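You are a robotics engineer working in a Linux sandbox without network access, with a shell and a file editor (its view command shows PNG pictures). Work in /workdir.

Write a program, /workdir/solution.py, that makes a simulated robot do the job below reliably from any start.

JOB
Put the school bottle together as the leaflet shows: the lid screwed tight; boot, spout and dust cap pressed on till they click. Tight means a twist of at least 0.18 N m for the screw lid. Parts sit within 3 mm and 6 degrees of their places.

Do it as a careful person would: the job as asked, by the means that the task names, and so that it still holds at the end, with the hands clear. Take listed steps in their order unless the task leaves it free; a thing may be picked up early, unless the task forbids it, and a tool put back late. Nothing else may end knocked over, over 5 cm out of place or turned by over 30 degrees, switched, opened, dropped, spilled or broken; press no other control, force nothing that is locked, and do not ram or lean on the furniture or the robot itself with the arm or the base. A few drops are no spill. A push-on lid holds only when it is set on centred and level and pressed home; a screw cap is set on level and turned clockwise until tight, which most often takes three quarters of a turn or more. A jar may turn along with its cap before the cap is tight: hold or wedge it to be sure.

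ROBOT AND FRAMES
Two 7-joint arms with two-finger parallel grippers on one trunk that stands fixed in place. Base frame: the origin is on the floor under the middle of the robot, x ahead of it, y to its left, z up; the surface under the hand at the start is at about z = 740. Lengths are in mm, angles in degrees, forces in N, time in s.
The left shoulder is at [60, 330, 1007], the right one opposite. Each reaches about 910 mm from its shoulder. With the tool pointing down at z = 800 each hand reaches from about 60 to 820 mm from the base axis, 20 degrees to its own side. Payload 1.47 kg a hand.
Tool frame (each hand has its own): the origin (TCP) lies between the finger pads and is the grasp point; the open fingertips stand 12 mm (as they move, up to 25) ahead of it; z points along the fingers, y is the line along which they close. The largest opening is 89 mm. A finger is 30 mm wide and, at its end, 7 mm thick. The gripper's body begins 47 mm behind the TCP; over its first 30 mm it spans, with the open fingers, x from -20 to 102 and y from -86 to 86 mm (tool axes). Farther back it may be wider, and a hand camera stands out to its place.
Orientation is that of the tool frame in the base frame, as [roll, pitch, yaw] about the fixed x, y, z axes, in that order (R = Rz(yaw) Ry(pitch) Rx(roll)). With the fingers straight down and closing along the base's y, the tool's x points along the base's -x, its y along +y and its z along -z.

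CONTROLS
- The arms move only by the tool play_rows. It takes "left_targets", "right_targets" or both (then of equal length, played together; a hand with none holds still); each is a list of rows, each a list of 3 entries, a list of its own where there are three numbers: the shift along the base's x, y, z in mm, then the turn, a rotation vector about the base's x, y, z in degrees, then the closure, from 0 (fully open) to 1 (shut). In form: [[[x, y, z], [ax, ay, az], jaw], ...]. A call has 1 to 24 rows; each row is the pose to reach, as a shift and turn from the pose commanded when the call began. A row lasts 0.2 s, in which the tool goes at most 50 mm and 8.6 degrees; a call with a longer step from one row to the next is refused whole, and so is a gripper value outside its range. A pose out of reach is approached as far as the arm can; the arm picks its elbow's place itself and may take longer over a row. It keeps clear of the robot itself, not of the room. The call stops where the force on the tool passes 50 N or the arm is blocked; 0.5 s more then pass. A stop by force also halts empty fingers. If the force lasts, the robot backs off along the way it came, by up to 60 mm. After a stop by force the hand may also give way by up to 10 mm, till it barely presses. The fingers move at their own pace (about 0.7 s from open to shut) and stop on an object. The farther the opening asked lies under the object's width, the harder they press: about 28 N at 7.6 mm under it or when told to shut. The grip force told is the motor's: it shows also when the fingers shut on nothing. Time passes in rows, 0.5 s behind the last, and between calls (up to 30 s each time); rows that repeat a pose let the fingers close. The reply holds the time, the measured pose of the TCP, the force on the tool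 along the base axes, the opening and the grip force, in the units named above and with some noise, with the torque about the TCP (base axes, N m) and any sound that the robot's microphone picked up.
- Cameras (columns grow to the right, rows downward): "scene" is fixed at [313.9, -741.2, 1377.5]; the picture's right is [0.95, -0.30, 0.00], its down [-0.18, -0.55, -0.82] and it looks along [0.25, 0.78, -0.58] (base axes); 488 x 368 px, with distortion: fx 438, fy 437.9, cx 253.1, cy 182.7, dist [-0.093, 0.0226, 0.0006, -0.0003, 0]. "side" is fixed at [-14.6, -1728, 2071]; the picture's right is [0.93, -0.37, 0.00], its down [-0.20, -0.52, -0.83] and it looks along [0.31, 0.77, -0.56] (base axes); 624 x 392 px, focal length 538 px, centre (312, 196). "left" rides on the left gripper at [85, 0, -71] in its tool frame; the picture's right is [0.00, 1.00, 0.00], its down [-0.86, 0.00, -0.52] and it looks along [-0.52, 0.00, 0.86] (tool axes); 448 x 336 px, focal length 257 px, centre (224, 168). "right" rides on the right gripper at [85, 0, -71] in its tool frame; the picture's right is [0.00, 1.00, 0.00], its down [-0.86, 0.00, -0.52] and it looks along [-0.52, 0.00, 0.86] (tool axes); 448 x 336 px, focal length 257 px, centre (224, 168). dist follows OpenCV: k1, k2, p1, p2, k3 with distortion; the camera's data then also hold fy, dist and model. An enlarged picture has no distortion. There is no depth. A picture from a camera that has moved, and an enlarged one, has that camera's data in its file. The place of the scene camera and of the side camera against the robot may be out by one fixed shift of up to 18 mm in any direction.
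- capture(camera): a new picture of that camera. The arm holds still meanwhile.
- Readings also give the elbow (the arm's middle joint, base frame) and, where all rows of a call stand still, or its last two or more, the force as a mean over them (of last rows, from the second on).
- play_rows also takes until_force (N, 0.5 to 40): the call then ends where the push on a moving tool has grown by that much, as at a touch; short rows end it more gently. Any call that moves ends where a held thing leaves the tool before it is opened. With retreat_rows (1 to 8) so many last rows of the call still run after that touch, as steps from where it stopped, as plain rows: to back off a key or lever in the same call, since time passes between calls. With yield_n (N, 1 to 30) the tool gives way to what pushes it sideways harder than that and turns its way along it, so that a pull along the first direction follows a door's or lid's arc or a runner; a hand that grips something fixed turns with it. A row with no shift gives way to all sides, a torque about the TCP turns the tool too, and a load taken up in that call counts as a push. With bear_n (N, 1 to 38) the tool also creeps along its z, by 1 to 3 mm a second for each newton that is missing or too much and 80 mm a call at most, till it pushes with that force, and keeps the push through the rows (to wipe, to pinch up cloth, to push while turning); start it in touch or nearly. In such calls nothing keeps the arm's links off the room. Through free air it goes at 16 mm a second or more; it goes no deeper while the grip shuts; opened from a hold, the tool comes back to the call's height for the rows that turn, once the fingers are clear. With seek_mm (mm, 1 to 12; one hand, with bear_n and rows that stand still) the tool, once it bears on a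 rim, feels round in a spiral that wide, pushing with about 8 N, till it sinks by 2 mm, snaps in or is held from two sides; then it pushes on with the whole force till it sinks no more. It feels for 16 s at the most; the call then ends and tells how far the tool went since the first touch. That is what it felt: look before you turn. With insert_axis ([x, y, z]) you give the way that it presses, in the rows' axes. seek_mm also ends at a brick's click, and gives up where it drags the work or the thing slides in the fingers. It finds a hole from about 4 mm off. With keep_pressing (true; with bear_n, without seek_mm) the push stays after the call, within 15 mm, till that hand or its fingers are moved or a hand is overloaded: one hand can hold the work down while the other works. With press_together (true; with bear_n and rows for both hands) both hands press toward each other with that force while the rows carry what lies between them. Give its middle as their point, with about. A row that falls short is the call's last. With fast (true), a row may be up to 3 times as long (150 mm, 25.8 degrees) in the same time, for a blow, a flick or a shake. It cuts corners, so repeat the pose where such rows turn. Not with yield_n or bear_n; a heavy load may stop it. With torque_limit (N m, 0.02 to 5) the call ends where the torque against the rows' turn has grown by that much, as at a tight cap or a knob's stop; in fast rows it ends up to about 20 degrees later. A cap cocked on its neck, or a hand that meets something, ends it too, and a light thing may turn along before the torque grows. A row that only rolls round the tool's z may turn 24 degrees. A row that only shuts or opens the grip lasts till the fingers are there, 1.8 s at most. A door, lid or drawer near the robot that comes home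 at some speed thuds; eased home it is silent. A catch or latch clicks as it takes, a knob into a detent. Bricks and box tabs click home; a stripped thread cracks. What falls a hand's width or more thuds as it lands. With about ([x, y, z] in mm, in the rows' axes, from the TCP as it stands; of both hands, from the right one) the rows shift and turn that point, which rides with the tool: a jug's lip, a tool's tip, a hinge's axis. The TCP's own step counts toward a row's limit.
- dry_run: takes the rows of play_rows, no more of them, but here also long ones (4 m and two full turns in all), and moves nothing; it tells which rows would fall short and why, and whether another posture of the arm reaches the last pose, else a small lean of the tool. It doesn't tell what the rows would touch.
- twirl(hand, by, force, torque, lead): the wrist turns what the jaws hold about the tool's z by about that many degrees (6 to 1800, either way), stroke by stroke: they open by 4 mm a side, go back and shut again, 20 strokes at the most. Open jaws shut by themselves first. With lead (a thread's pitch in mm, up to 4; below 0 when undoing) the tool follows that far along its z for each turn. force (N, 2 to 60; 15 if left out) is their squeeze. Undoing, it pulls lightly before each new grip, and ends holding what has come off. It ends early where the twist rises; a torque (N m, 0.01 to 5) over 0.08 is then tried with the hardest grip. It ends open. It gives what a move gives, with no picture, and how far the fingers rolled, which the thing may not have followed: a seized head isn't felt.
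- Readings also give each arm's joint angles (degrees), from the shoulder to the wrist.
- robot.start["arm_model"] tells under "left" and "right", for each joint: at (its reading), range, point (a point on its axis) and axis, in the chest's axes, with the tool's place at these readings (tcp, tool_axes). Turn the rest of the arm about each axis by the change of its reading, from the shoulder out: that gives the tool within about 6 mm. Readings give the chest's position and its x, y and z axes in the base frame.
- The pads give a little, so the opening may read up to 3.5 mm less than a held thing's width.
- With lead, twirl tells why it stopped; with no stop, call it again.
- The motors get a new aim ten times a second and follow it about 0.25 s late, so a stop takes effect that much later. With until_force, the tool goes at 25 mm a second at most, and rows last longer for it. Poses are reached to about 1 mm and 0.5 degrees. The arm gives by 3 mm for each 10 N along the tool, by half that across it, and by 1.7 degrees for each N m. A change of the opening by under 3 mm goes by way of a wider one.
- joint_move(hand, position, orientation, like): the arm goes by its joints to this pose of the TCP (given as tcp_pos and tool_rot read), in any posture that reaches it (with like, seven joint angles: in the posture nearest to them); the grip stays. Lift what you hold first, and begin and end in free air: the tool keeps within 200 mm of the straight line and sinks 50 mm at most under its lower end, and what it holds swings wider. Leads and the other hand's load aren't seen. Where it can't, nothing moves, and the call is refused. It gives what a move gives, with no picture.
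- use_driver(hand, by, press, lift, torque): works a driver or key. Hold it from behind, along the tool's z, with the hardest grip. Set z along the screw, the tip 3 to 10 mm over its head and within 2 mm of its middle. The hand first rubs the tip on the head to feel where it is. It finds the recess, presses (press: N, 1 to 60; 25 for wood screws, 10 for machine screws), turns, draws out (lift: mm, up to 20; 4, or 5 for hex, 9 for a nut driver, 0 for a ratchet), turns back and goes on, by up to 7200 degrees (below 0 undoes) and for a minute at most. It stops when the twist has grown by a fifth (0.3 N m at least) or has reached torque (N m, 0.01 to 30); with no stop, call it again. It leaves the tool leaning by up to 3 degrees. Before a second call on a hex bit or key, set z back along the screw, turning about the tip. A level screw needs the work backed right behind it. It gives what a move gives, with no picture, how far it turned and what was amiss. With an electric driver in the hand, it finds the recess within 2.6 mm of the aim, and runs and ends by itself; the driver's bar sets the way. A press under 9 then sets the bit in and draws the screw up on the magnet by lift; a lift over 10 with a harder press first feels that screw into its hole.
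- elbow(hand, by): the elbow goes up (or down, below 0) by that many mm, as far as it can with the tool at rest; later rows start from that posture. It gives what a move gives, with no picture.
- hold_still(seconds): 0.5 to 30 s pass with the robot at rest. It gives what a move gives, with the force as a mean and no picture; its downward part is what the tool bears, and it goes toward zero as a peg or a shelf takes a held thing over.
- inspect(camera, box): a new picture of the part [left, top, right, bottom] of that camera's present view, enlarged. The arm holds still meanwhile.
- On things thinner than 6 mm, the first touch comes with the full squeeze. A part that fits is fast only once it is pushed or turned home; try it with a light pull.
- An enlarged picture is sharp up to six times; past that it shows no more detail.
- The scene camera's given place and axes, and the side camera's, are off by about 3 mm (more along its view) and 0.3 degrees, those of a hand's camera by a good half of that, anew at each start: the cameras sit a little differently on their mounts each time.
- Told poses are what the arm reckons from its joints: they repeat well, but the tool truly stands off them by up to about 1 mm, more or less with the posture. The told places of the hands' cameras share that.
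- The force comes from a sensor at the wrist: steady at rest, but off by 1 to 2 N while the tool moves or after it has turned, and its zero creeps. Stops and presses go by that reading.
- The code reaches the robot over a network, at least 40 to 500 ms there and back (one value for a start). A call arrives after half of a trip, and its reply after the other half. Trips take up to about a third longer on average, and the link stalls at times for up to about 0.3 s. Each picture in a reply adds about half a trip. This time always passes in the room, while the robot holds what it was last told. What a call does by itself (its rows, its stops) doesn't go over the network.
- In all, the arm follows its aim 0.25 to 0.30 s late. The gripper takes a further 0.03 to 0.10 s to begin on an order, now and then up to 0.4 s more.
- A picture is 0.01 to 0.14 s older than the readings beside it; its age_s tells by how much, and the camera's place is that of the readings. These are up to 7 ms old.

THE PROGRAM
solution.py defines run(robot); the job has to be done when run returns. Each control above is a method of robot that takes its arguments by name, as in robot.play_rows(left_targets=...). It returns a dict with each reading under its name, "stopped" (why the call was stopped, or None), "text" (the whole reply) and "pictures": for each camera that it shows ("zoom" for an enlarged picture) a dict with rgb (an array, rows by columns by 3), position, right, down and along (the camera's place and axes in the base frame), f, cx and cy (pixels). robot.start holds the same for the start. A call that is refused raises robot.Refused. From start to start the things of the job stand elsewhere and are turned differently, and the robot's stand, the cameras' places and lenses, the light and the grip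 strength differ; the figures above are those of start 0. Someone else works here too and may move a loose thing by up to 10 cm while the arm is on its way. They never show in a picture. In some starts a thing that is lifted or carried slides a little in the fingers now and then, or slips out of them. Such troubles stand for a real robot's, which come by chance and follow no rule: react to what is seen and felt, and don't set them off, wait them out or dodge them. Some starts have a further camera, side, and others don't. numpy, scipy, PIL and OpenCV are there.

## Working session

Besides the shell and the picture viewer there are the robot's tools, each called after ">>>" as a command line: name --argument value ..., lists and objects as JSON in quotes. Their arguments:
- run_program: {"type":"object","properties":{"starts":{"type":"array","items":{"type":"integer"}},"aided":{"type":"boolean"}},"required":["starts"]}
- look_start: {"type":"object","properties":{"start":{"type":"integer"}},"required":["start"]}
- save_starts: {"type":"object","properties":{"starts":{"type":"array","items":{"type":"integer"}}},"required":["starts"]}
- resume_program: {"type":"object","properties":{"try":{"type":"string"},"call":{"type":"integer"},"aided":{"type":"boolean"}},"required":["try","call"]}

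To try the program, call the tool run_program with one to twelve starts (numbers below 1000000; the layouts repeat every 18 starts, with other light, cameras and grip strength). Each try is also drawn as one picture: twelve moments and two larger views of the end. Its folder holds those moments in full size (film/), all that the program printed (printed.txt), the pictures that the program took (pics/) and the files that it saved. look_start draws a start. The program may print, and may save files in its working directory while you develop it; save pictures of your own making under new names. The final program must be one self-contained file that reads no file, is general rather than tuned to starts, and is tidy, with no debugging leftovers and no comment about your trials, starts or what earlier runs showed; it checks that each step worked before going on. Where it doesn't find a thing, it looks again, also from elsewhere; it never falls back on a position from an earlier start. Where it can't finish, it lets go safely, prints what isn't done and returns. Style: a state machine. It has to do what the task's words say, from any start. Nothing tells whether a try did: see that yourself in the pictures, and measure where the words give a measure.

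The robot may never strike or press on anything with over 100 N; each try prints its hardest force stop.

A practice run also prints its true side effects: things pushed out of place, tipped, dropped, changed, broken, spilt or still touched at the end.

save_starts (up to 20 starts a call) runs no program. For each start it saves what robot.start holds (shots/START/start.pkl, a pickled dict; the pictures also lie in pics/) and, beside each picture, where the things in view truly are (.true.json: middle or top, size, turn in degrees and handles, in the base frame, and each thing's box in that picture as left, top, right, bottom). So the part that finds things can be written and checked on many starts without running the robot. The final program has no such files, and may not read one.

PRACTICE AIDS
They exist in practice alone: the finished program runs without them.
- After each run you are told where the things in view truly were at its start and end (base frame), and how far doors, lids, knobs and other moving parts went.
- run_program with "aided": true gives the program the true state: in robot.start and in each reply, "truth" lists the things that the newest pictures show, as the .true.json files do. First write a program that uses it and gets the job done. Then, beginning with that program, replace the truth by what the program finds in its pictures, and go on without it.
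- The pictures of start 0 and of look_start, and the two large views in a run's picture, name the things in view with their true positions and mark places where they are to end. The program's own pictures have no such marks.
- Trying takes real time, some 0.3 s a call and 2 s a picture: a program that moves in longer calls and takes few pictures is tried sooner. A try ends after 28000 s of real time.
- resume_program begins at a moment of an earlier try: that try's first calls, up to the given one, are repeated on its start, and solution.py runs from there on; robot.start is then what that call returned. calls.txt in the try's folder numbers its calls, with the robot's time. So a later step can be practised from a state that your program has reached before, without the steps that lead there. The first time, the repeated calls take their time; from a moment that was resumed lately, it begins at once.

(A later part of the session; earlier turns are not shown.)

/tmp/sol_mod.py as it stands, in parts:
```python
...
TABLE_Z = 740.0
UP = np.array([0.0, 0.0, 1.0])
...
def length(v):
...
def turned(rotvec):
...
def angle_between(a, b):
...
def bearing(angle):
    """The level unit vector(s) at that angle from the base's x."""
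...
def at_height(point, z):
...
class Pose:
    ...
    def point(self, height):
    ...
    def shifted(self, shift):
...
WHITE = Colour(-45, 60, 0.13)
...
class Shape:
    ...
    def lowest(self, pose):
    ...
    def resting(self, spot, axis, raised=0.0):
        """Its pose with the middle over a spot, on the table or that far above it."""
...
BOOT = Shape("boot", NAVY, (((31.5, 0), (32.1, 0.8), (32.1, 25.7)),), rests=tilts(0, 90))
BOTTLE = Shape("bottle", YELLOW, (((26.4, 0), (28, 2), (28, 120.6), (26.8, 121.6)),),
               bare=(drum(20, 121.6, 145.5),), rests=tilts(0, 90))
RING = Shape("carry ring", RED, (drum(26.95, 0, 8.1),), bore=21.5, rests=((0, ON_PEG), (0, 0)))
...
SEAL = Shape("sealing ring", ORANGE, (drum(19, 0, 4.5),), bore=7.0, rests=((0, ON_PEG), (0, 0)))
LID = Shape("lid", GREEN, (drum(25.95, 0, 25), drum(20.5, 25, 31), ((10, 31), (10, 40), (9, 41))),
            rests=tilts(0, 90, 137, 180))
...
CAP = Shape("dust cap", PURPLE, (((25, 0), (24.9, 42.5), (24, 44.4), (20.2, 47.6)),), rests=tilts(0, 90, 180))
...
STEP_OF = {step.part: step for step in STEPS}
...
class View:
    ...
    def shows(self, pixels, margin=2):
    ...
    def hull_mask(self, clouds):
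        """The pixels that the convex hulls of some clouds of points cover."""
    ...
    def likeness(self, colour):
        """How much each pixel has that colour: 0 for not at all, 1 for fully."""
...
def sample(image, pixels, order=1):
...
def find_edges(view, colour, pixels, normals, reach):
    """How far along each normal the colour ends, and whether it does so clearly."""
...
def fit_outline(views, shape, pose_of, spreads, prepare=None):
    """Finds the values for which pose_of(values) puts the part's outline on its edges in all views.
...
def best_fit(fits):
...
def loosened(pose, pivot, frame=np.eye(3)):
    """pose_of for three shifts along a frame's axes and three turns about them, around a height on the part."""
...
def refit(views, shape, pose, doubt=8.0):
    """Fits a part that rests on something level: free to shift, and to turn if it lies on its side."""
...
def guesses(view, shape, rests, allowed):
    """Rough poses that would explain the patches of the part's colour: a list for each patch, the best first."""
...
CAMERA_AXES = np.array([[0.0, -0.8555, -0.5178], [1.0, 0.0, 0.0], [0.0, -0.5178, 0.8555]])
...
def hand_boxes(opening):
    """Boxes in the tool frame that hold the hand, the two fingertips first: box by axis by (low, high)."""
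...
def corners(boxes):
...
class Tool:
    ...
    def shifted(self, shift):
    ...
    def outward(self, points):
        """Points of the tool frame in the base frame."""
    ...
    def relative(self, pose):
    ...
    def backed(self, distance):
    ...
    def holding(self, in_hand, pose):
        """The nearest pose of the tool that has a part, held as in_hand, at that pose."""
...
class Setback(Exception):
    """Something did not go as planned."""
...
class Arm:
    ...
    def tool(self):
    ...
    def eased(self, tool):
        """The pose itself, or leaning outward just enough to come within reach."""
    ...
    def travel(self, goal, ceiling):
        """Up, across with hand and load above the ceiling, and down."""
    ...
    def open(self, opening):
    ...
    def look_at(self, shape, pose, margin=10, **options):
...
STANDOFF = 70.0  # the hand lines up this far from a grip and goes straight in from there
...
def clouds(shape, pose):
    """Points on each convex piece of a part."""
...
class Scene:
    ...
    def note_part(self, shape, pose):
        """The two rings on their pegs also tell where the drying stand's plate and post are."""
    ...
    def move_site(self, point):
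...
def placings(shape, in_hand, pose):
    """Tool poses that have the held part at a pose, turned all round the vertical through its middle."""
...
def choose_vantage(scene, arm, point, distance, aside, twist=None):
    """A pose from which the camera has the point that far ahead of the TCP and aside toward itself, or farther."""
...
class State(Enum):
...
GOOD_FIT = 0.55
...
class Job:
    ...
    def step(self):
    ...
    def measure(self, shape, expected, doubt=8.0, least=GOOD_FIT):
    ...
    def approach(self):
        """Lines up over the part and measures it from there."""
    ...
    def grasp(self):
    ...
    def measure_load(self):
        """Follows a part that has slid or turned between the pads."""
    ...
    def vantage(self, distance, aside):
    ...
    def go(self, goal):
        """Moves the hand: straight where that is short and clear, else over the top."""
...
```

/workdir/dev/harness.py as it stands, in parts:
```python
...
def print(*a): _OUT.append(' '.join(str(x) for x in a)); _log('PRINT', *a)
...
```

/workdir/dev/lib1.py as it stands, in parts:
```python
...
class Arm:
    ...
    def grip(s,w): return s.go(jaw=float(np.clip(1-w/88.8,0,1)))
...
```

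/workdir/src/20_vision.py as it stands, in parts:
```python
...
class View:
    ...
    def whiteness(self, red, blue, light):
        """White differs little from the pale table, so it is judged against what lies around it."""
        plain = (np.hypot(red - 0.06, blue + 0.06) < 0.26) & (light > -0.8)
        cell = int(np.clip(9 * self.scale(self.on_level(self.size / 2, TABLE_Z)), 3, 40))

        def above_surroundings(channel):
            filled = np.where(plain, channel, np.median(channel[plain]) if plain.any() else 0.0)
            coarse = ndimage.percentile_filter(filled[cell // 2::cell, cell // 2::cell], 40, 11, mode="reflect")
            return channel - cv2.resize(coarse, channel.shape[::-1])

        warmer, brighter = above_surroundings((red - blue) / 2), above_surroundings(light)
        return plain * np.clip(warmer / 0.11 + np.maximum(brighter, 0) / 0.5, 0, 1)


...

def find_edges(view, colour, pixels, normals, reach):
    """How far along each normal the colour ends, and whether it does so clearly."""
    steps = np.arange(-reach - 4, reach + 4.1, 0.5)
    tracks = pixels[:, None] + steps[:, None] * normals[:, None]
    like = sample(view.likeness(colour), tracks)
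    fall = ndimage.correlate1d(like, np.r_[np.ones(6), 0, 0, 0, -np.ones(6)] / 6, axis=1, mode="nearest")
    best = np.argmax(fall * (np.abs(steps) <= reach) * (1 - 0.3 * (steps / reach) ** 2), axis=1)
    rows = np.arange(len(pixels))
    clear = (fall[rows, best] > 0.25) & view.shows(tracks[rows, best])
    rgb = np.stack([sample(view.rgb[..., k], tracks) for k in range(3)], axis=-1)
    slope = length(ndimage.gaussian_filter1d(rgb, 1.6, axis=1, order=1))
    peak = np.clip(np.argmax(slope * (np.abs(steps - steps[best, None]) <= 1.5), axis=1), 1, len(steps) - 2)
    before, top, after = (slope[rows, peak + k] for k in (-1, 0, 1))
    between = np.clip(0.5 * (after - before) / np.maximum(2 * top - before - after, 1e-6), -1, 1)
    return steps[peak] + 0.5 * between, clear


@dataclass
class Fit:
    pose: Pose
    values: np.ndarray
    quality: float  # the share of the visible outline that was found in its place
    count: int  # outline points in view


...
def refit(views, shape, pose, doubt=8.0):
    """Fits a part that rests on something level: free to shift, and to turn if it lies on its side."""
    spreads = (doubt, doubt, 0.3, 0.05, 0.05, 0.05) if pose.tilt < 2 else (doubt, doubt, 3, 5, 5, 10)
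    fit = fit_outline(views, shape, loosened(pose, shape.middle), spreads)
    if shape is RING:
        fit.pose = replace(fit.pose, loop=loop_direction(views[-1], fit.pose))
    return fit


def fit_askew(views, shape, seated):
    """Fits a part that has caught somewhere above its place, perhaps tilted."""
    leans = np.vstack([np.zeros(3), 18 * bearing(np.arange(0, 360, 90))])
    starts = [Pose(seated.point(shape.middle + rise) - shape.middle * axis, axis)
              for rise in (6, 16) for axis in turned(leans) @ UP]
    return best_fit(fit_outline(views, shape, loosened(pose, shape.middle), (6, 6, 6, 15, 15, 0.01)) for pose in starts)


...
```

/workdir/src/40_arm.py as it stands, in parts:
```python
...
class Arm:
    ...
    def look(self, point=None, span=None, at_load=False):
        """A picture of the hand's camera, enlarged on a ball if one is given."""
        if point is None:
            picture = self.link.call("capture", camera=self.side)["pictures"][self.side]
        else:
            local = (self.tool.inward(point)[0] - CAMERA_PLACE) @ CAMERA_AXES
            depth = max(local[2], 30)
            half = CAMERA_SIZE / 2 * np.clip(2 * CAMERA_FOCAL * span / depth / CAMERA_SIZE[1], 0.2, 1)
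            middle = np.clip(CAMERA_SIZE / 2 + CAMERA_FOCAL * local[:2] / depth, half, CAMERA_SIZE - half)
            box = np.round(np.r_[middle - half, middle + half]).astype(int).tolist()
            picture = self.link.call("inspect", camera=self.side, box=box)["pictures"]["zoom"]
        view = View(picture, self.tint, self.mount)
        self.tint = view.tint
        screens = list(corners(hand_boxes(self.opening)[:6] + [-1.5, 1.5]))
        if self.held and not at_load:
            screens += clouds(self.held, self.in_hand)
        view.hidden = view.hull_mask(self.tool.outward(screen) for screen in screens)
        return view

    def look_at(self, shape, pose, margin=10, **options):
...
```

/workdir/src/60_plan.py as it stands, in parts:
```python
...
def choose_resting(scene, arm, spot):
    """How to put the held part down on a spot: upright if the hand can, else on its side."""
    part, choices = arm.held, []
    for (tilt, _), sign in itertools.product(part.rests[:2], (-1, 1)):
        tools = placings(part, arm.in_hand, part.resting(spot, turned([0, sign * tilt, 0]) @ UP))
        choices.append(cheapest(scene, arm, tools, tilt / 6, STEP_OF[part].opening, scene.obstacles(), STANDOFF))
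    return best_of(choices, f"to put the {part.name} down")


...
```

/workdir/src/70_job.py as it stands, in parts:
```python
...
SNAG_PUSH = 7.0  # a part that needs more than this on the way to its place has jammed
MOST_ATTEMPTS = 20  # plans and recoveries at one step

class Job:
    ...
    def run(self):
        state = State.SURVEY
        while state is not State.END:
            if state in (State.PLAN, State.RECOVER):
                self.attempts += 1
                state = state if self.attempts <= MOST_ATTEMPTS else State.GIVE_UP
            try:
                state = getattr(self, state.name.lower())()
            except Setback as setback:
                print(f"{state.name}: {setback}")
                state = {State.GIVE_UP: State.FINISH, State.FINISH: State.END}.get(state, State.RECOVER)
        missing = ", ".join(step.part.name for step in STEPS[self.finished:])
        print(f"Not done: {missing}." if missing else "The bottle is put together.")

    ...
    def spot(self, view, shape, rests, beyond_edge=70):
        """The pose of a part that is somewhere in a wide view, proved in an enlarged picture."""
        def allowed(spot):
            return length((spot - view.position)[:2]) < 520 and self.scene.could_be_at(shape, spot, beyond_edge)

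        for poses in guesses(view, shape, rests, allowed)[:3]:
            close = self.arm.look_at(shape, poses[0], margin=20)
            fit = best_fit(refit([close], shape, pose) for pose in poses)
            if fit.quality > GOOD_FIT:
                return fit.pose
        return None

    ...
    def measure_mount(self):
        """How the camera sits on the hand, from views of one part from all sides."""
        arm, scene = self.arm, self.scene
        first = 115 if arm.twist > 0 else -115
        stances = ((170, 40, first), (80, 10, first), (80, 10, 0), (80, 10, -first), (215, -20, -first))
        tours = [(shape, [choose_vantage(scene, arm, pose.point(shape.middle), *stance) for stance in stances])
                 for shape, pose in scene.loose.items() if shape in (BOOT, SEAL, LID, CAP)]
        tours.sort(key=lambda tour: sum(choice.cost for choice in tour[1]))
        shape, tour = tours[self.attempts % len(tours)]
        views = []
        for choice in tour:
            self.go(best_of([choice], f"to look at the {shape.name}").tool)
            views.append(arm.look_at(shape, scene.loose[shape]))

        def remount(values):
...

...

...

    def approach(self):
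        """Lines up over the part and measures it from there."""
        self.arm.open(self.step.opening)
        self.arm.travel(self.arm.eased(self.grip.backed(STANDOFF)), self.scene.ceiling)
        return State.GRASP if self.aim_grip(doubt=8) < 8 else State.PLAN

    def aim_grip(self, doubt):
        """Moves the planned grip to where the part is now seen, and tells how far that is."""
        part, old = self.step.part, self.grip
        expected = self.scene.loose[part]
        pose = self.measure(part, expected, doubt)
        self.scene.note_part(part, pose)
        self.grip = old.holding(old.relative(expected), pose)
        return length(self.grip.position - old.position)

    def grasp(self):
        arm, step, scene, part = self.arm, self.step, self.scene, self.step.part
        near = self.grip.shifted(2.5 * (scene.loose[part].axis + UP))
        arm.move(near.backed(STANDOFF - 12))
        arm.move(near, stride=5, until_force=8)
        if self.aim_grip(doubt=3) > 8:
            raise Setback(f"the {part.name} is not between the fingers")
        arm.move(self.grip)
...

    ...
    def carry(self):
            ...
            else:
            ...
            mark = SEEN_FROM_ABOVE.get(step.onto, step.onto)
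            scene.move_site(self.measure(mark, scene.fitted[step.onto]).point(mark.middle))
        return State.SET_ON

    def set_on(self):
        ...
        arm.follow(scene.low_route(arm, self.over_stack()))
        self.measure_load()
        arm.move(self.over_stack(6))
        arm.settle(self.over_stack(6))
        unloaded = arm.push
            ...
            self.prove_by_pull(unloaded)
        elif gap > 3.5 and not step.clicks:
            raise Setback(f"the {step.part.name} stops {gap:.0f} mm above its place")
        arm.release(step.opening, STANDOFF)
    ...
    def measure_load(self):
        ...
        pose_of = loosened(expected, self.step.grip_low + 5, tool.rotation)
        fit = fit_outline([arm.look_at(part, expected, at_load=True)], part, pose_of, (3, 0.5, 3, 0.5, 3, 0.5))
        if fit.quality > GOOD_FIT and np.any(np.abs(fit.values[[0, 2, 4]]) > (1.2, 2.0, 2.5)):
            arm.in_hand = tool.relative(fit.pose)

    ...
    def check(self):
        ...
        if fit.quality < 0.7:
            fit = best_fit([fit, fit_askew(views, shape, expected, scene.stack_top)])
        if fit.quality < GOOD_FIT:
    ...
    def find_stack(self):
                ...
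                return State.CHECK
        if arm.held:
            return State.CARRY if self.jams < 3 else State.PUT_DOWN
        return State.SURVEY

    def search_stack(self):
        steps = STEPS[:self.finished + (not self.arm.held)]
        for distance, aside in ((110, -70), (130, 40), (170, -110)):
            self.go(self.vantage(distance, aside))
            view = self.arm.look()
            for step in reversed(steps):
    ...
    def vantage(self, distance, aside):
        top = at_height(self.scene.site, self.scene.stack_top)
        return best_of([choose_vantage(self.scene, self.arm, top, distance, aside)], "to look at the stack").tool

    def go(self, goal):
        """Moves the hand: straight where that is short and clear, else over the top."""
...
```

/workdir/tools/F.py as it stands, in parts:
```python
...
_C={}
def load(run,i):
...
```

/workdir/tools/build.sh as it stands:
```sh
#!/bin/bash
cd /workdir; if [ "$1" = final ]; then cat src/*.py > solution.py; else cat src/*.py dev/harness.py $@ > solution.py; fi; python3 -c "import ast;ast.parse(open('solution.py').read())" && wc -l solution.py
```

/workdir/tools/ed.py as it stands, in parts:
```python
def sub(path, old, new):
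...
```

View /workdir/view/a.png

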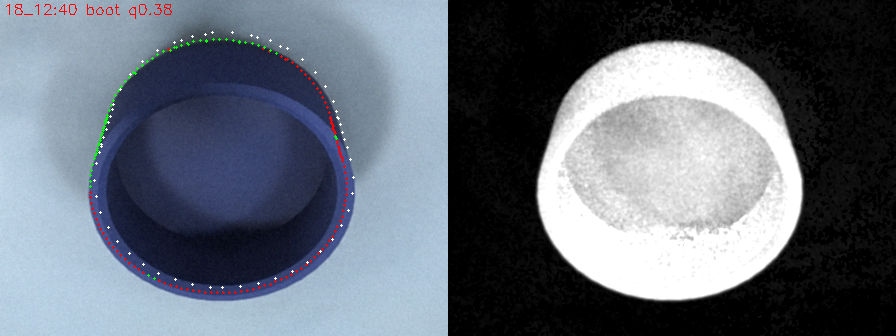

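```bash
cd /workdir/tools && python3 - <<'EOF'
from ed import *
sub('V','''        return plain * np.clip(warmer / 0.11 + np.maximum(brighter, 0) / 0.5, 0, 1)''','''        return plain * np.clip(warmer / 0.11 + np.maximum(brighter, 0) / 0.5, 0.4, 1)''')
between('V','def find_edges(','@dataclass\nclass Fit','''def find_edges(view, colour, pixels, normals, reach):
    """How far along each normal the colour ends, and whether it does so clearly."""
    def fall_of(values):
        return ndimage.correlate1d(values, np.r_[np.ones(6), 0, 0, 0, -np.ones(6)] / 6, axis=1, mode="nearest")

    steps = np.arange(-reach - 4, reach + 4.1, 0.5)
    tracks = pixels[:, None] + steps[:, None] * normals[:, None]
    like = sample(view.likeness(colour), tracks)
    rgb = np.stack([sample(view.rgb[..., k], tracks) for k in range(3)], axis=-1)
    fall = fall_of(like)
    if colour is WHITE:  # against something pale, any sharp change has to do
        fall = 0.5 * np.maximum(fall, 0) + 0.6 * np.tanh(length(fall_of(np.log(rgb + 8))) / 0.25)
        fall *= np.roll(like, 5, axis=1) > 0.3
    best = np.argmax(fall * (np.abs(steps) <= reach) * (1 - 0.3 * (steps / reach) ** 2), axis=1)
    rows = np.arange(len(pixels))
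    clear = (fall[rows, best] > 0.25) & view.shows(tracks[rows, best])
    slope = length(ndimage.gaussian_filter1d(rgb, 1.6, axis=1, order=1))
    peak = np.clip(np.argmax(slope * (np.abs(steps - steps[best, None]) <= 1.5), axis=1), 1, len(steps) - 2)
    before, top, after = (slope[rows, peak + k] for k in (-1, 0, 1))
    between = np.clip(0.5 * (after - before) / np.maximum(2 * top - before - after, 1e-6), -1, 1)
    return steps[peak] + 0.5 * between, clear


''')
EOF
cat > t8.py <<'EOF'
# in-hand fits: no mask, perturbed starts
from F import *
import F,os
for d in sorted(sum([glob.glob('/workdir/runs/'+a) for a in sys.argv[1:]],[])):
    run=os.path.basename(d);load(run,0)
    for i,rec in enumerate(F._C[run]):
        if len(rec[4])!=6 or rec[4][1]!=0.5:continue
        views,sh,p0,p1,sp,q,t=load(run,i);v=views[0];v.hidden[:]=0
        R=v.told_axes@CAMERA_AXES.T;low=STEP_OF[sh].grip_low+5;out=[]
        for dx,dz in ((0,0),(5,0),(-5,0),(0,5),(0,-5)):
            f=fit_outline(views,sh,loosened(p0.shifted(R@[dx,0,dz]),low,R),(4,.5,4,.5,4,.5));x=f.values[[0,2,4]]+[dx,dz,0]
            out.append('%.2f[%4.1f %4.1f %4.1f]'%(f.quality,*x))
        c=np.array(t['centre'],float)-(14*bearing(t['yaw']) if sh is RING else 0)
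        print(run[1:3]+run[9:].rjust(3),i,sh.name[:4],'T',np.round((c-p0.point(sh.middle))@R,1)[[0,2]],t['tilt'],*out)
EOF
python3 t8.py '018_start[023]' '017*'; python3 t8.py 018_start1 | head -7
```

```text
17 13 42 boot T [0.3 0.1] 0 0.95[ 0.2  0.1  0.3] 0.95[ 0.2  0.0  0.3] 0.95[ 0.2  0.1  0.2] 0.95[ 0.2  0.1  0.2] 0.95[ 0.2  0.0  0.3]
17 13 61 bott T [-0.  -0.4] 0 0.59[ 0.8 -0.6 -0.1] 0.56[ 5.0 -2.2 -2.3] 0.52[-1.5  0.1  1.3] 0.60[ 0.9  0.6 -0.3] 0.53[ 2.5 -1.8 -0.9]
17 13 66 carr T [ 0.3 -0.7] 0 0.77[ 0.1 -0.4 -0.4] 0.78[ 0.5 -0.9  0.1] 0.79[ 0.1 -0.3 -0.5] 0.79[-0.0 -0.2 -0.7] 0.76[ 0.6 -1.0  0.2]
17 13 71 stra T [0.7 1.7] 0 0.92[-0.6  1.0  0.3] 0.94[-0.4  0.8  0.1] 0.95[-0.7  1.2  0.4] 0.95[-0.8  1.3  0.5] 0.93[-0.4  0.7  0.0]
17 13 76 seal T [ 1.2 -0.6] 2 0.80[ 0.6  0.0 -0.6] 0.83[ 0.9 -0.4 -0.3] 0.77[ 0.4  0.3 -0.8] 0.75[ 0.3  0.3 -0.9] 0.84[ 1.0 -0.5 -0.2]
17 13 84 seal T [ 1.3 -0.9] 2 0.79[ 0.3 -0.3 -0.6] 0.76[ 0.5 -0.6 -0.4] 0.77[ 0.1 -0.0 -0.8] 0.75[-0.0  0.1 -0.8] 0.71[ 0.6 -0.8 -0.4]
17 13 89 lid T [ 0.4 -0. ] 0 0.70[ 0.2 -0.7  0.3] 0.70[ 0.3 -0.7  0.3] 0.70[ 0.2 -0.7  0.4] 0.70[ 0.2 -0.7  0.4] 0.70[ 0.3 -0.7  0.2]
17  2 43 bott T [-0.5  0.3] 0 0.60[ 4.5 -1.4 -2.1] 0.57[ 4.7 -1.5 -2.2] 0.52[-1.0  0.3  1.0] 0.57[ 1.8 -0.4 -0.6] 0.53[ 4.2 -2.0 -1.8]
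17  2 48 carr T [-0.3 -0.5] 0 0.87[-0.2  0.5 -0.5] 0.86[-0.0  0.3 -0.3] 0.86[-0.4  0.8 -0.8] 0.84[-0.5  0.9 -0.9] 0.86[ 0.0  0.2 -0.2]
17  2 53 stra T [-1.4  2.1] 0 0.89[-1.8  2.2  0.5] 0.87[-1.6  1.9  0.3] 0.90[-2.0  2.4  0.6] 0.90[-2.0  2.5  0.7] 0.87[-1.5  1.8  0.2]
17  2 58 seal T [-0.5 -1.5] 5 0.56[-0.1 -0.4 -0.7] 0.56[ 0.0 -0.4  0.4] 0.60[-0.4 -0.1 -1.0] 0.56[-0.5  0.2 -0.8] 0.61[ 0.4 -1.2 -0.6]
17  2 63 lid T [-1.5  0.5] 0 0.75[ 0.2 -0.5  0.3] 0.76[ 0.3 -0.6  0.3] 0.74[ 0.2 -0.5  0.3] 0.74[ 0.2 -0.5  0.3] 0.76[ 0.3 -0.6  0.2]
17  3 43 bott T [-1.6 -0.4] 0 0.59[ 0.8  0.3 -0.1] 0.53[ 5.1 -1.7 -2.3] 0.54[-0.9  0.7  0.9] 0.58[ 0.3  0.8  0.2] 0.57[ 1.8 -0.5 -0.5]
17  3 48 carr T [-1.6 -0.7] 0 0.85[-0.5  0.3 -0.8] 0.82[-0.4  0.0 -0.5] 0.87[-0.7  0.5 -1.0] 0.85[-0.8  0.5 -1.1] 0.82[-0.3 -0.1 -0.4]
18  0 43 bott T [0.2 0.3] 0 0.58[ 0.1  0.4  0.1] 0.59[ 1.0  0.1 -0.4] 0.54[-1.4  0.6  0.9] 0.56[-0.3  0.7  0.3] 0.59[ 0.2  0.0  0.1]
18  0 48 carr T [-0.9 -0.7] 1 0.79[-0.1  0.2  0.0] 0.78[ 0.0  0.1  0.2] 0.79[-0.2  0.4 -0.2] 0.79[-0.3  0.5 -0.3] 0.79[ 0.1  0.0  0.2]
18  0 53 stra T [0.4 0.4] 0 0.90[-0.1  1.0  0.2] 0.89[ 0.0  0.9  0.1] 0.90[-0.3  1.2  0.2] 0.91[-0.3  1.3  0.4] 0.88[ 0.0  0.8 -0.1]
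18  0 54 stra T [4.6 0.6] 1 0.92[ 3.7  1.5  0.3] 0.90[ 3.9  1.2  0.2] 0.91[ 3.5  1.7  0.4] 0.92[ 3.5  1.8  0.6] 0.90[ 4.0  1.0 -0.1]
18  0 55 stra T [2. 0.] 83 0.96[ 1.7  0.4  0.1] 0.95[ 1.8  0.2  0.0] 0.96[ 1.5  0.6  0.2] 0.96[ 1.5  0.6  0.3] 0.95[ 1.8  0.2 -0.1]
18  0 56 stra T [-0.5 -0.6] 84 0.93[-0.5 -0.8  0.2] 0.93[-0.3 -1.0  0.1] 0.95[-0.6 -0.6  0.3] 0.95[-0.6 -0.6  0.4] 0.94[-0.3 -1.1 -0.0]
18  0 57 stra T [-0. -1.] 83 0.93[-0.1 -1.0  0.2] 0.94[ 0.1 -1.1  0.2] 0.95[-0.2 -0.8  0.3] 0.95[-0.2 -0.7  0.4] 0.93[ 0.1 -1.2  0.1]
18  0 58 stra T [-0.2 -1.2] 83 0.96[-0.4 -0.9  0.2] 0.96[-0.3 -1.1  0.1] 0.96[-0.5 -0.8  0.3] 0.96[-0.6 -0.7  0.4] 0.95[-0.3 -1.2 -0.0]
18  0 59 stra T [-0.4 -1. ] 83 0.95[-0.5 -0.9  0.3] 0.94[-0.4 -1.0  0.2] 0.95[-0.7 -0.7  0.3] 0.95[-0.7 -0.6  0.4] 0.94[-0.4 -1.1  0.1]
18  0 60 stra T [-0.5 -1.1] 83 0.97[-0.5 -1.0  0.2] 0.96[-0.4 -1.2  0.1] 0.96[-0.6 -0.9  0.3] 0.97[-0.6 -0.8  0.4] 0.96[-0.3 -1.3  0.0]
18  0 61 stra T [ 0.1 -0.5] 84 0.95[-0.4 -0.8  0.2] 0.95[-0.2 -1.0  0.1] 0.96[-0.5 -0.7  0.3] 0.96[-0.5 -0.6  0.4] 0.94[-0.2 -1.0  0.0]
18  0 62 stra T [-0.6  4.7] 79 0.90[-0.5 -0.0 -3.7] 0.92[-0.4 -0.2 -3.8] 0.90[-0.6  0.2 -3.6] 0.91[-0.7  0.3 -3.5] 0.93[-0.3 -0.3 -3.9]
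18  0 63 stra T [-1.5  4.8] 79 0.93[-0.5 -0.2 -3.7] 0.93[-0.4 -0.4 -3.8] 0.93[-0.7 -0.1 -3.6] 0.92[-0.7  0.0 -3.5] 0.94[-0.4 -0.5 -3.9]
18  0 64 stra T [-1.4  4.8] 79 0.94[-0.7  0.0 -3.8] 0.95[-0.6 -0.1 -3.9] 0.94[-0.9  0.2 -3.7] 0.94[-0.9  0.3 -3.6] 0.96[-0.5 -0.3 -4.0]
18  0 65 stra T [0.2 2.1] 79 0.93[ 0.1 -0.5 -1.5] 0.95[ 0.2 -0.7 -1.6] 0.94[-0.0 -0.3 -1.4] 0.94[-0.0 -0.3 -1.3] 0.95[ 0.3 -0.8 -1.7]
18  0 66 stra T [-0.   1.7] 79 0.94[ 0.3 -0.4 -1.5] 0.94[ 0.4 -0.5 -1.6] 0.93[ 0.2 -0.2 -1.4] 0.93[ 0.2 -0.1 -1.3] 0.94[ 0.5 -0.6 -1.7]
18  0 67 stra T [-0.1  2.1] 79 0.93[ 0.3 -0.2 -1.5] 0.93[ 0.4 -0.3 -1.6] 0.92[ 0.1 -0.0 -1.4] 0.93[ 0.1  0.1 -1.3] 0.93[ 0.5 -0.4 -1.7]
18  0 68 stra T [-0.   2.3] 79 0.92[ 0.2 -0.2 -1.6] 0.93[ 0.3 -0.3 -1.7] 0.91[ 0.1  0.0 -1.5] 0.92[ 0.1  0.1 -1.4] 0.93[ 0.4 -0.4 -1.8]
18  0 69 stra T [-0.8  5.9] 76 0.92[-0.3  0.5 -4.4] 0.93[-0.1  0.3 -4.6] 0.92[-0.4  0.7 -4.3] 0.92[-0.5  0.8 -4.2] 0.93[-0.1  0.2 -4.7]
18  0 70 stra T [0.2 2.2] 76 0.94[ 0.5 -0.5 -2.0] 0.93[ 0.6 -0.6 -2.2] 0.94[ 0.4 -0.3 -1.9] 0.94[ 0.3 -0.1 -1.7] 0.93[ 0.7 -0.7 -2.2]
18  0 71 stra T [0.2 2.6] 76 0.92[ 0.5 -0.4 -2.1] 0.92[ 0.6 -0.5 -2.2] 0.92[ 0.4 -0.2 -2.0] 0.93[ 0.3 -0.1 -1.9] 0.92[ 0.6 -0.6 -2.3]
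18  0 72 stra T [-0.1  1.7] 76 0.92[ 0.5 -0.6 -2.0] 0.92[ 0.6 -0.7 -2.1] 0.92[ 0.4 -0.4 -1.9] 0.91[ 0.3 -0.3 -1.8] 0.92[ 0.7 -0.8 -2.2]
18  2 43 bott T [-1.1 -0.6] 1 0.61[ 4.3 -0.5 -2.4] 0.61[ 4.7 -0.5 -2.6] 0.51[-2.2  1.4  1.3] 0.61[ 4.1  0.5 -2.4] 0.62[ 4.7 -1.8 -2.4]
18  2 48 carr T [ 0.  -0.3] 0 0.88[-0.4  0.2 -0.7] 0.87[-0.2 -0.1 -0.4] 0.87[-0.6  0.4 -0.9] 0.86[-0.7  0.5 -1.0] 0.87[-0.2 -0.1 -0.3]
18  2 53 stra T [-0.5  2. ] 0 0.91[-1.5  2.6  0.2] 0.89[-1.2  2.3  0.1] 0.93[-1.8  2.9  0.4] 0.92[-1.8  3.0  0.6] 0.88[-1.2  2.1 -0.0]
18  2 58 seal T [ 0.  -1.7] 5 0.53[-0.4  0.3 -0.4] 0.51[-0.1 -0.0 -0.2] 0.51[-0.7  0.6 -0.7] 0.54[-1.1  1.4 -0.4] 0.51[-0.0 -0.2 -0.1]
18  2 63 lid T [-1.9 -0.1] 0 0.75[-0.1 -0.4  0.3] 0.75[-0.0 -0.5  0.3] 0.74[-0.2 -0.4  0.3] 0.74[-0.2 -0.4  0.4] 0.75[-0.1 -0.5  0.2]
18  2 71 spou T [0. 0.] 0 0.61[-0.4  0.3 -3.3] 0.60[-0.3  0.2 -3.6] 0.69[-0.4  0.1 -0.1] 0.55[-0.6  0.4 -2.8] 0.69[-0.3 -0.1 -0.2]
18  3 43 bott T [-1.7 -0.6] 0 0.63[ 1.2  0.3 -0.2] 0.55[ 2.7 -0.6 -1.0] 0.58[-0.1  0.4  0.5] 0.62[ 0.9  0.5 -0.1] 0.62[ 1.5 -0.2 -0.4]
18  3 48 carr T [-1.9 -1. ] 0 0.84[-1.0  0.3 -0.7] 0.83[-0.8  0.1 -0.4] 0.86[-1.2  0.6 -0.9] 0.86[-1.2  0.7 -1.0] 0.83[-0.8  0.1 -0.3]
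18  3 53 stra T [-0.7  2.7] 1 0.89[-2.1  1.9 -0.5] 0.88[-1.9  1.8 -0.6] 0.88[-2.2  2.1 -0.5] 0.89[-2.2  2.2 -0.4] 0.88[-1.9  1.7 -0.7]
18  3 58 seal T [-0.2 -1.2] 1 0.86[-0.2 -0.6 -0.4] 0.84[ 0.1 -0.9 -0.2] 0.87[-0.5 -0.2 -0.8] 0.86[-0.6 -0.1 -0.9] 0.86[ 0.1 -0.9 -0.1]
18  3 63 lid T [-0.8 -0.5] 0 0.79[ 0.3 -0.6  0.3] 0.78[ 0.4 -0.6  0.3] 0.78[ 0.2 -0.5  0.3] 0.79[ 0.3 -0.5  0.3] 0.78[ 0.4 -0.6  0.2]
18  1 44 boot T [-0.2 -0.3] 0 0.92[-0.2 -0.0  0.3] 0.92[-0.2 -0.1  0.3] 0.92[-0.3  0.0  0.2] 0.92[-0.3  0.0  0.2] 0.92[-0.2 -0.1  0.4]
18  1 49 bott T [-0.3  0.3] 0 0.69[ 0.1  0.6  0.2] 0.68[ 0.9  0.4 -0.3] 0.70[-0.7  0.9  0.6] 0.70[-0.1  0.9  0.2] 0.68[ 0.3  0.4  0.1]
18  1 54 carr T [ 0.1 -0.2] 0 0.79[-0.1 -0.2 -0.8] 0.79[ 0.1 -0.4 -0.6] 0.79[-0.3 -0.0 -1.0] 0.83[-0.3  0.1 -1.1] 0.79[ 0.1 -0.5 -0.5]
18  1 59 stra T [-0.6  2.1] 1 0.93[-0.7  1.3 -0.7] 0.93[-0.6  1.1 -0.9] 0.93[-0.9  1.6 -0.6] 0.94[-1.0  1.7 -0.4] 0.93[-0.5  1.0 -1.0]
18  1 64 seal T [ 0.9 -6.5] 2 0.74[-0.5 -5.2 -1.2] 0.73[-0.4 -5.4 -1.0] 0.74[-1.0 -4.6 -1.8] 0.71[-1.1 -4.5 -1.9] 0.74[-0.3 -5.4 -1.0]
18  1 65 seal T [ 1.8 -2.1] 2 0.71[ 0.7 -0.4  0.1] 0.72[ 1.1 -0.8  0.5] 0.68[ 0.3  0.2 -0.4] 0.69[ 0.1  0.5 -0.6] 0.75[ 1.1 -0.8  0.5]
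18  1 68 seal T [ 2.3 -2.5] 2 0.74[ 1.0 -1.1  0.3] 0.75[ 1.1 -1.2  0.5] 0.78[ 0.6 -0.6 -0.2] 0.76[ 0.6 -0.6 -0.2] 0.75[ 1.1 -1.2  0.5]
```

```bash
cd /workdir/tools && python3 - <<'EOF'
from ed import *
between('A','        screens = list(corners(','        return view\n','''        if not at_load:
            screens = list(corners(hand_boxes(self.opening)[:6] + [-1.5, 1.5]))
            screens += clouds(self.held, self.in_hand) if self.held else []
            view.hidden = view.hull_mask(self.tool.outward(screen) for screen in screens)
''')
sub('V','''if pose.tilt < 2 else (doubt, doubt, 3, 5, 5, 10)''','''if pose.tilt < 0.5 else (doubt, doubt, 2, 4, 4, 10)''')
sub('V','''def fit_askew(''','''def identify(view, shape, poses, doubt=8.0):
    """The best fit from some rough poses; where outlines hardly differ, the part more likely stands upright."""
    fits = [refit([view], shape, pose, doubt) for pose in poses]
    return max(fits, key=lambda fit: fit.quality + 0.12 * (fit.pose.tilt < 10))


def fit_askew(''')
sub('J','''            close = self.arm.look_at(shape, poses[0], margin=20)
            fit = best_fit(refit([close], shape, pose) for pose in poses)
''','''            fit = identify(self.arm.look_at(shape, poses[0], margin=20), shape, poses)
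''')
sub('J','''if shape in (BOOT, SEAL, LID, CAP)]''','''if shape in (BOOT, SEAL, LID, CAP) and pose.tilt < 2]''')
between('J','    def approach(self):','    def grasp(self):','''    def approach(self):
        """Lines up over the part and measures it from there."""
        self.arm.open(self.step.opening)
        self.arm.travel(self.arm.eased(self.grip.backed(STANDOFF)), self.scene.ceiling)
        return State.GRASP if self.aim_grip(doubt=8) else State.PLAN

    def aim_grip(self, doubt, **options):
        """Moves the planned grip to where the part is now seen; false if that is too far for the plan to hold."""
        part, old = self.step.part, self.grip
        expected = self.scene.loose[part]
        view = self.arm.look_at(part, expected, **options)
        fit = refit([view], part, expected, doubt)
        if fit.quality < 0.8 and part.lowest(expected) < TABLE_Z + 30:
            others = guesses(view, part, part.rests, lambda spot: length(spot - expected.point(part.middle)) < 40)
            fit = best_fit([fit] + [identify(view, part, poses) for poses in others[:1]])
        if fit.quality < (0.45 if part is BOTTLE else GOOD_FIT):
            raise Setback(f"the {part.name} is not seen where it was")
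        self.scene.note_part(part, fit.pose)
        self.grip = old.holding(old.relative(expected), fit.pose)
        return length(self.grip.position - old.position) < 8 and angle_between(expected.axis, fit.pose.axis) < 15

''')
sub('J','''        if self.aim_grip(doubt=3) > 8:''','''        if not self.aim_grip(doubt=3, at_load=True):''')
sub('J','''            scene.move_site(self.measure(mark, scene.fitted[step.onto]).point(mark.middle))
''','''            fit = refit([arm.look_at(mark, scene.fitted[step.onto])], mark, scene.fitted[step.onto])
            if fit.quality < GOOD_FIT:
                return State.FIND_STACK
            scene.move_site(fit.pose.point(mark.middle))
''')
sub('J','''            if state in (State.PLAN, State.RECOVER):''','''            if state in (State.PLAN, State.RECOVER, State.FIND_STACK):''')
sub('J','''MOST_ATTEMPTS = 20  # plans and recoveries at one step''','''MOST_ATTEMPTS = 24  # plans, recoveries and searches at one step''')
sub('J','''        elif gap > 3.5 and not step.clicks:
''','''        elif gap > 9 and not step.clicks:
''')
sub('J','''        fit = fit_outline([arm.look_at(part, expected, at_load=True)], part, pose_of, (3, 0.5, 3, 0.5, 3, 0.5))
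        if fit.quality > GOOD_FIT and np.any(np.abs(fit.values[[0, 2, 4]]) > (1.2, 2.0, 2.5)):
''','''        spreads = (4, 0.5, 4, 3 if part.height < 10 else 0.5, 4, 0.5)
        fit = fit_outline([arm.look_at(part, expected, at_load=True)], part, pose_of, spreads)
        slid = np.abs((fit.pose.foot - expected.foot) @ tool.rotation)
        if fit.quality > 0.45 and (slid[0] > 1.2 or slid[2] > 1.8 or abs(fit.values[4]) > 3.8):
''')
sub('J',''', expected, scene.stack_top)])''',''', expected)])''')
sub('J','''            self.measure_load()
            return State.FIND_STACK
''','''            self.measure_load()
            return State.CARRY if self.jams < 3 else State.PUT_DOWN
''')
sub('J','''        if arm.held:
            return State.CARRY if self.jams < 3 else State.PUT_DOWN
        return State.SURVEY
''','''        return State.CARRY if arm.held else State.SURVEY
''')
sub('J','''        for distance, aside in ((110, -70), (130, 40), (170, -110)):
            self.go(self.vantage(distance, aside))
''','''        top = at_height(self.scene.site, self.scene.stack_top)
        for point in top + 50 * bearing(np.array([60, 180, 300])):
            self.go(choose_vantage(self.scene, self.arm, point, 160, 60).tool)
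''')
sub('L','''        tools = placings(part, arm.in_hand, part.resting(spot, turned([0, sign * tilt, 0]) @ UP))
''','''        tools = placings(part, arm.in_hand, part.resting(spot, turned([0, sign * tilt, 0]) @ UP))
        tips = tools[0].outward(corners(hand_boxes(arm.opening))[0])
        tools = tools.shifted(UP * np.clip(TABLE_Z - tips[:, 2].min(), 0, 10))
''')
EOF
cd ..; tools/build.sh
```

```text
1607 solution.py
```

>>> run_program --starts '[0,1,3,12,14,15]' --aided true

```text
start 0: the program ran to its end; ended at 543 s after 385 calls; force stops 0; side effects: none; picture: runs/019_start0/film.png
truly, at the start (base frame, mm): bottle boot middle [509.0, -117.0, 753.0], turned 25.0 degrees; carry ring middle [499.0, -258.0, 762.0], turned -168.0 degrees; drinking straw middle [706.0, -287.0, 753.0], turned 151.0 degrees; sealing ring middle [586.0, -240.0, 760.0], turned 102.0 degrees; school bottle middle [470.0, 7.0, 813.0], turned 119.0 degrees; screw lid middle [651.0, -23.0, 761.0], turned 154.0 degrees; drinking spout middle [733.0, 138.0, 755.0], turned 54.0 degrees; dust cap middle [593.0, 103.0, 764.0], turned -29.0 degrees; drying stand middle [582.0, -241.0, 770.0], turned -78.0 degrees; plait tassel middle [773.0, 322.0, 754.0], turned -90.0 degrees
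truly, at the end (base frame, mm): bottle boot middle [509.0, -117.0, 753.0], turned 16.0 degrees; carry ring middle [495.0, -115.0, 871.0], turned 172.0 degrees; drinking straw middle [509.0, -117.0, 836.0], turned 169.0 degrees; sealing ring middle [510.0, -116.0, 896.0], turned 114.0 degrees; school bottle middle [509.0, -117.0, 818.0], turned 91.0 degrees; screw lid middle [509.0, -117.0, 897.0], turned -45.0 degrees; drinking spout middle [509.0, -117.0, 924.0], turned 24.0 degrees; dust cap middle [509.0, -117.0, 926.0], turned -58.0 degrees
The lid bears 0.32 N m.; The bottle is put together.

start 1: the program ran to its end; ended at 531 s after 409 calls; force stops 0; side effects: none; picture: runs/019_start1/film.png
truly, at the start (base frame, mm): bottle boot middle [642.0, 37.0, 753.0], turned 27.0 degrees; carry ring middle [538.0, -63.0, 762.0], turned 164.0 degrees; drinking straw middle [414.0, -16.0, 753.0], turned 170.0 degrees; sealing ring middle [624.0, -87.0, 760.0], turned 74.0 degrees; school bottle middle [607.0, 143.0, 813.0], turned 6.0 degrees; screw lid middle [499.0, 142.0, 761.0], turned -14.0 degrees; drinking spout middle [385.0, 245.0, 755.0], turned 141.0 degrees; dust cap middle [545.0, 258.0, 764.0], turned -87.0 degrees; drying stand middle [619.0, -86.0, 770.0], turned -106.0 degrees
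truly, at the end (base frame, mm): bottle boot middle [451.0, -130.0, 753.0], turned -32.0 degrees; carry ring middle [437.0, -127.0, 871.0], turned 172.0 degrees; drinking straw middle [451.0, -130.0, 836.0], turned 32.0 degrees; sealing ring middle [451.0, -129.0, 896.0], turned 62.0 degrees; school bottle middle [451.0, -129.0, 818.0], turned -25.0 degrees; screw lid middle [451.0, -129.0, 897.0], turned 123.0 degrees; drinking spout middle [451.0, -129.0, 924.0], turned 91.0 degrees; dust cap middle [451.0, -129.0, 926.0], turned -105.0 degrees
The lid bears 0.43 N m.; The bottle is put together.

start 3: the program ran to its end; ended at 116 s after 94 calls; force stops 0; side effects: none; picture: runs/019_start3/film.png
truly, at the start (base frame, mm): bottle boot middle [488.0, 103.0, 753.0], turned -91.0 degrees; carry ring middle [489.0, -260.0, 762.0], turned -180.0 degrees; drinking straw middle [481.0, -351.0, 753.0], turned -81.0 degrees; sealing ring middle [578.0, -260.0, 760.0], turned 90.0 degrees; school bottle middle [606.0, -63.0, 813.0], turned 45.0 degrees; screw lid middle [585.0, 34.0, 761.0], turned 174.0 degrees; drinking spout middle [470.0, -110.0, 755.0], turned 7.0 degrees; dust cap middle [555.0, -148.0, 764.0], turned 178.0 degrees; drying stand middle [573.0, -260.0, 770.0], turned -90.0 degrees
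truly, at the end (base frame, mm): bottle boot middle [488.0, 103.0, 753.0], turned -91.0 degrees; carry ring middle [489.0, -260.0, 762.0], turned -180.0 degrees; drinking straw middle [481.0, -351.0, 753.0], turned -81.0 degrees; sealing ring middle [578.0, -260.0, 760.0], turned 90.0 degrees; school bottle middle [567.0, -59.0, 813.0], turned 48.0 degrees; screw lid middle [585.0, 34.0, 761.0], turned 174.0 degrees; drinking spout middle [470.0, -110.0, 755.0], turned 7.0 degrees; dust cap middle [555.0, -148.0, 764.0], turned 178.0 degrees; drying stand middle [573.0, -260.0, 770.0], turned -90.0 degrees; bottle leaflet middle [853.0, -112.0, 873.0], turned -94.0 degrees; plait tassel middle [723.0, 272.0, 754.0], turned -90.0 degrees; large head jewel middle [803.0, 265.0, 750.0], turned -90.0 degrees; jewellery tray middle [763.0, 305.0, 745.0], turned -90.0 degrees; moon ornament middle [716.0, 350.0, 750.0], turned -90.0 degrees
CARRY: stopped in row 8 (right hand): the held thing left the tool; the commanded pose is ; RECOVER: the bottle has slipped out x23; GIVE_UP: the bottle has slipped out; FINISH: the bottle has slipped out; Not done: bottle, carry ring, straw, sealing ring, lid, spout, dust cap.

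start 12: the program ran to its end; ended at 604 s after 424 calls; force stops 0; side effects: none; picture: runs/019_start12/film.png
truly, at the start (base frame, mm): bottle boot middle [550.0, 201.0, 753.0], turned 167.0 degrees; carry ring middle [426.0, -136.0, 762.0], turned -158.0 degrees; drinking straw middle [724.0, 42.0, 753.0], turned 0.0 degrees; sealing ring middle [509.0, -102.0, 760.0], turned 112.0 degrees; school bottle middle [557.0, 30.0, 813.0], turned -100.0 degrees; screw lid middle [423.0, 178.0, 761.0], turned -180.0 degrees; drinking spout middle [461.0, 94.0, 755.0], turned 29.0 degrees; dust cap middle [684.0, 184.0, 764.0], turned 104.0 degrees; drying stand middle [504.0, -104.0, 770.0], turned -68.0 degrees
truly, at the end (base frame, mm): bottle boot middle [422.0, -8.0, 753.0], turned 132.0 degrees; carry ring middle [409.0, -9.0, 871.0], turned -173.0 degrees; drinking straw middle [423.0, -8.0, 837.0], turned 49.0 degrees; sealing ring middle [423.0, -7.0, 896.0], turned 117.0 degrees; school bottle middle [422.0, -8.0, 818.0], turned -115.0 degrees; screw lid middle [422.0, -8.0, 897.0], turned -36.0 degrees; drinking spout middle [422.0, -8.0, 924.0], turned 9.0 degrees; dust cap middle [422.0, -8.0, 926.0], turned 84.0 degrees; heat knob middle [538.0, -660.0, 749.0], turned -40.0 degrees
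The lid bears 0.34 N m.; The bottle is put together.

start 14: the program ran to its end; ended at 518 s after 387 calls; force stops 0; side effects: none; picture: runs/019_start14/film.png
truly, at the start (base frame, mm): bottle boot middle [426.0, 133.0, 753.0], turned 48.0 degrees; carry ring middle [561.0, -117.0, 762.0], turned 144.0 degrees; drinking straw middle [673.0, -242.0, 753.0], turned 83.0 degrees; sealing ring middle [633.0, -169.0, 760.0], turned 54.0 degrees; school bottle middle [497.0, 37.0, 813.0], turned -103.0 degrees; screw lid middle [409.0, -119.0, 761.0], turned -119.0 degrees; drinking spout middle [700.0, 38.0, 755.0], turned -90.0 degrees; dust cap middle [634.0, 138.0, 764.0], turned -25.0 degrees; drying stand middle [629.0, -166.0, 770.0], turned -126.0 degrees; plait tassel middle [723.0, 322.0, 754.0], turned -90.0 degrees
truly, at the end (base frame, mm): bottle boot middle [429.0, 134.0, 753.0], turned 40.0 degrees; carry ring middle [416.0, 134.0, 871.0], turned 178.0 degrees; drinking straw middle [430.0, 133.0, 837.0], turned -166.0 degrees; sealing ring middle [430.0, 133.0, 896.0], turned 87.0 degrees; school bottle middle [429.0, 134.0, 818.0], turned -112.0 degrees; screw lid middle [429.0, 134.0, 897.0], turned 71.0 degrees; drinking spout middle [429.0, 134.0, 924.0], turned -89.0 degrees; dust cap middle [429.0, 134.0, 926.0], turned -35.0 degrees
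The lid bears 0.33 N m.; The bottle is put together.

start 15: the program ran to its end; ended at 620 s after 443 calls; force stops 0; side effects: none; picture: runs/019_start15/film.png
truly, at the start (base frame, mm): bottle boot middle [415.0, -25.0, 753.0], turned -71.0 degrees; carry ring middle [449.0, -178.0, 762.0], turned -180.0 degrees; drinking straw middle [496.0, -280.0, 753.0], turned -34.0 degrees; sealing ring middle [538.0, -178.0, 760.0], turned 90.0 degrees; school bottle middle [586.0, -45.0, 813.0], turned 72.0 degrees; screw lid middle [425.0, 90.0, 761.0], turned -118.0 degrees; drinking spout middle [488.0, -44.0, 755.0], turned -81.0 degrees; dust cap middle [604.0, 40.0, 764.0], turned 72.0 degrees; drying stand middle [533.0, -178.0, 770.0], turned -90.0 degrees; plait tassel middle [723.0, 322.0, 754.0], turned -90.0 degrees; clear cover middle [688.0, -685.0, 793.0], turned -90.0 degrees
truly, at the end (base frame, mm): bottle boot middle [391.0, -82.0, 753.0], turned -70.0 degrees; carry ring middle [378.0, -82.0, 871.0], turned 178.0 degrees; drinking straw middle [391.0, -82.0, 837.0], turned -172.0 degrees; sealing ring middle [391.0, -82.0, 896.0], turned 98.0 degrees; school bottle middle [391.0, -82.0, 818.0], turned 46.0 degrees; screw lid middle [391.0, -82.0, 897.0], turned 29.0 degrees; drinking spout middle [391.0, -82.0, 924.0], turned -81.0 degrees; dust cap middle [391.0, -82.0, 926.0], turned 77.0 degrees
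The lid bears 0.34 N m.; APPROACH: the spout is not seen where it was; The bottle is put together.
```

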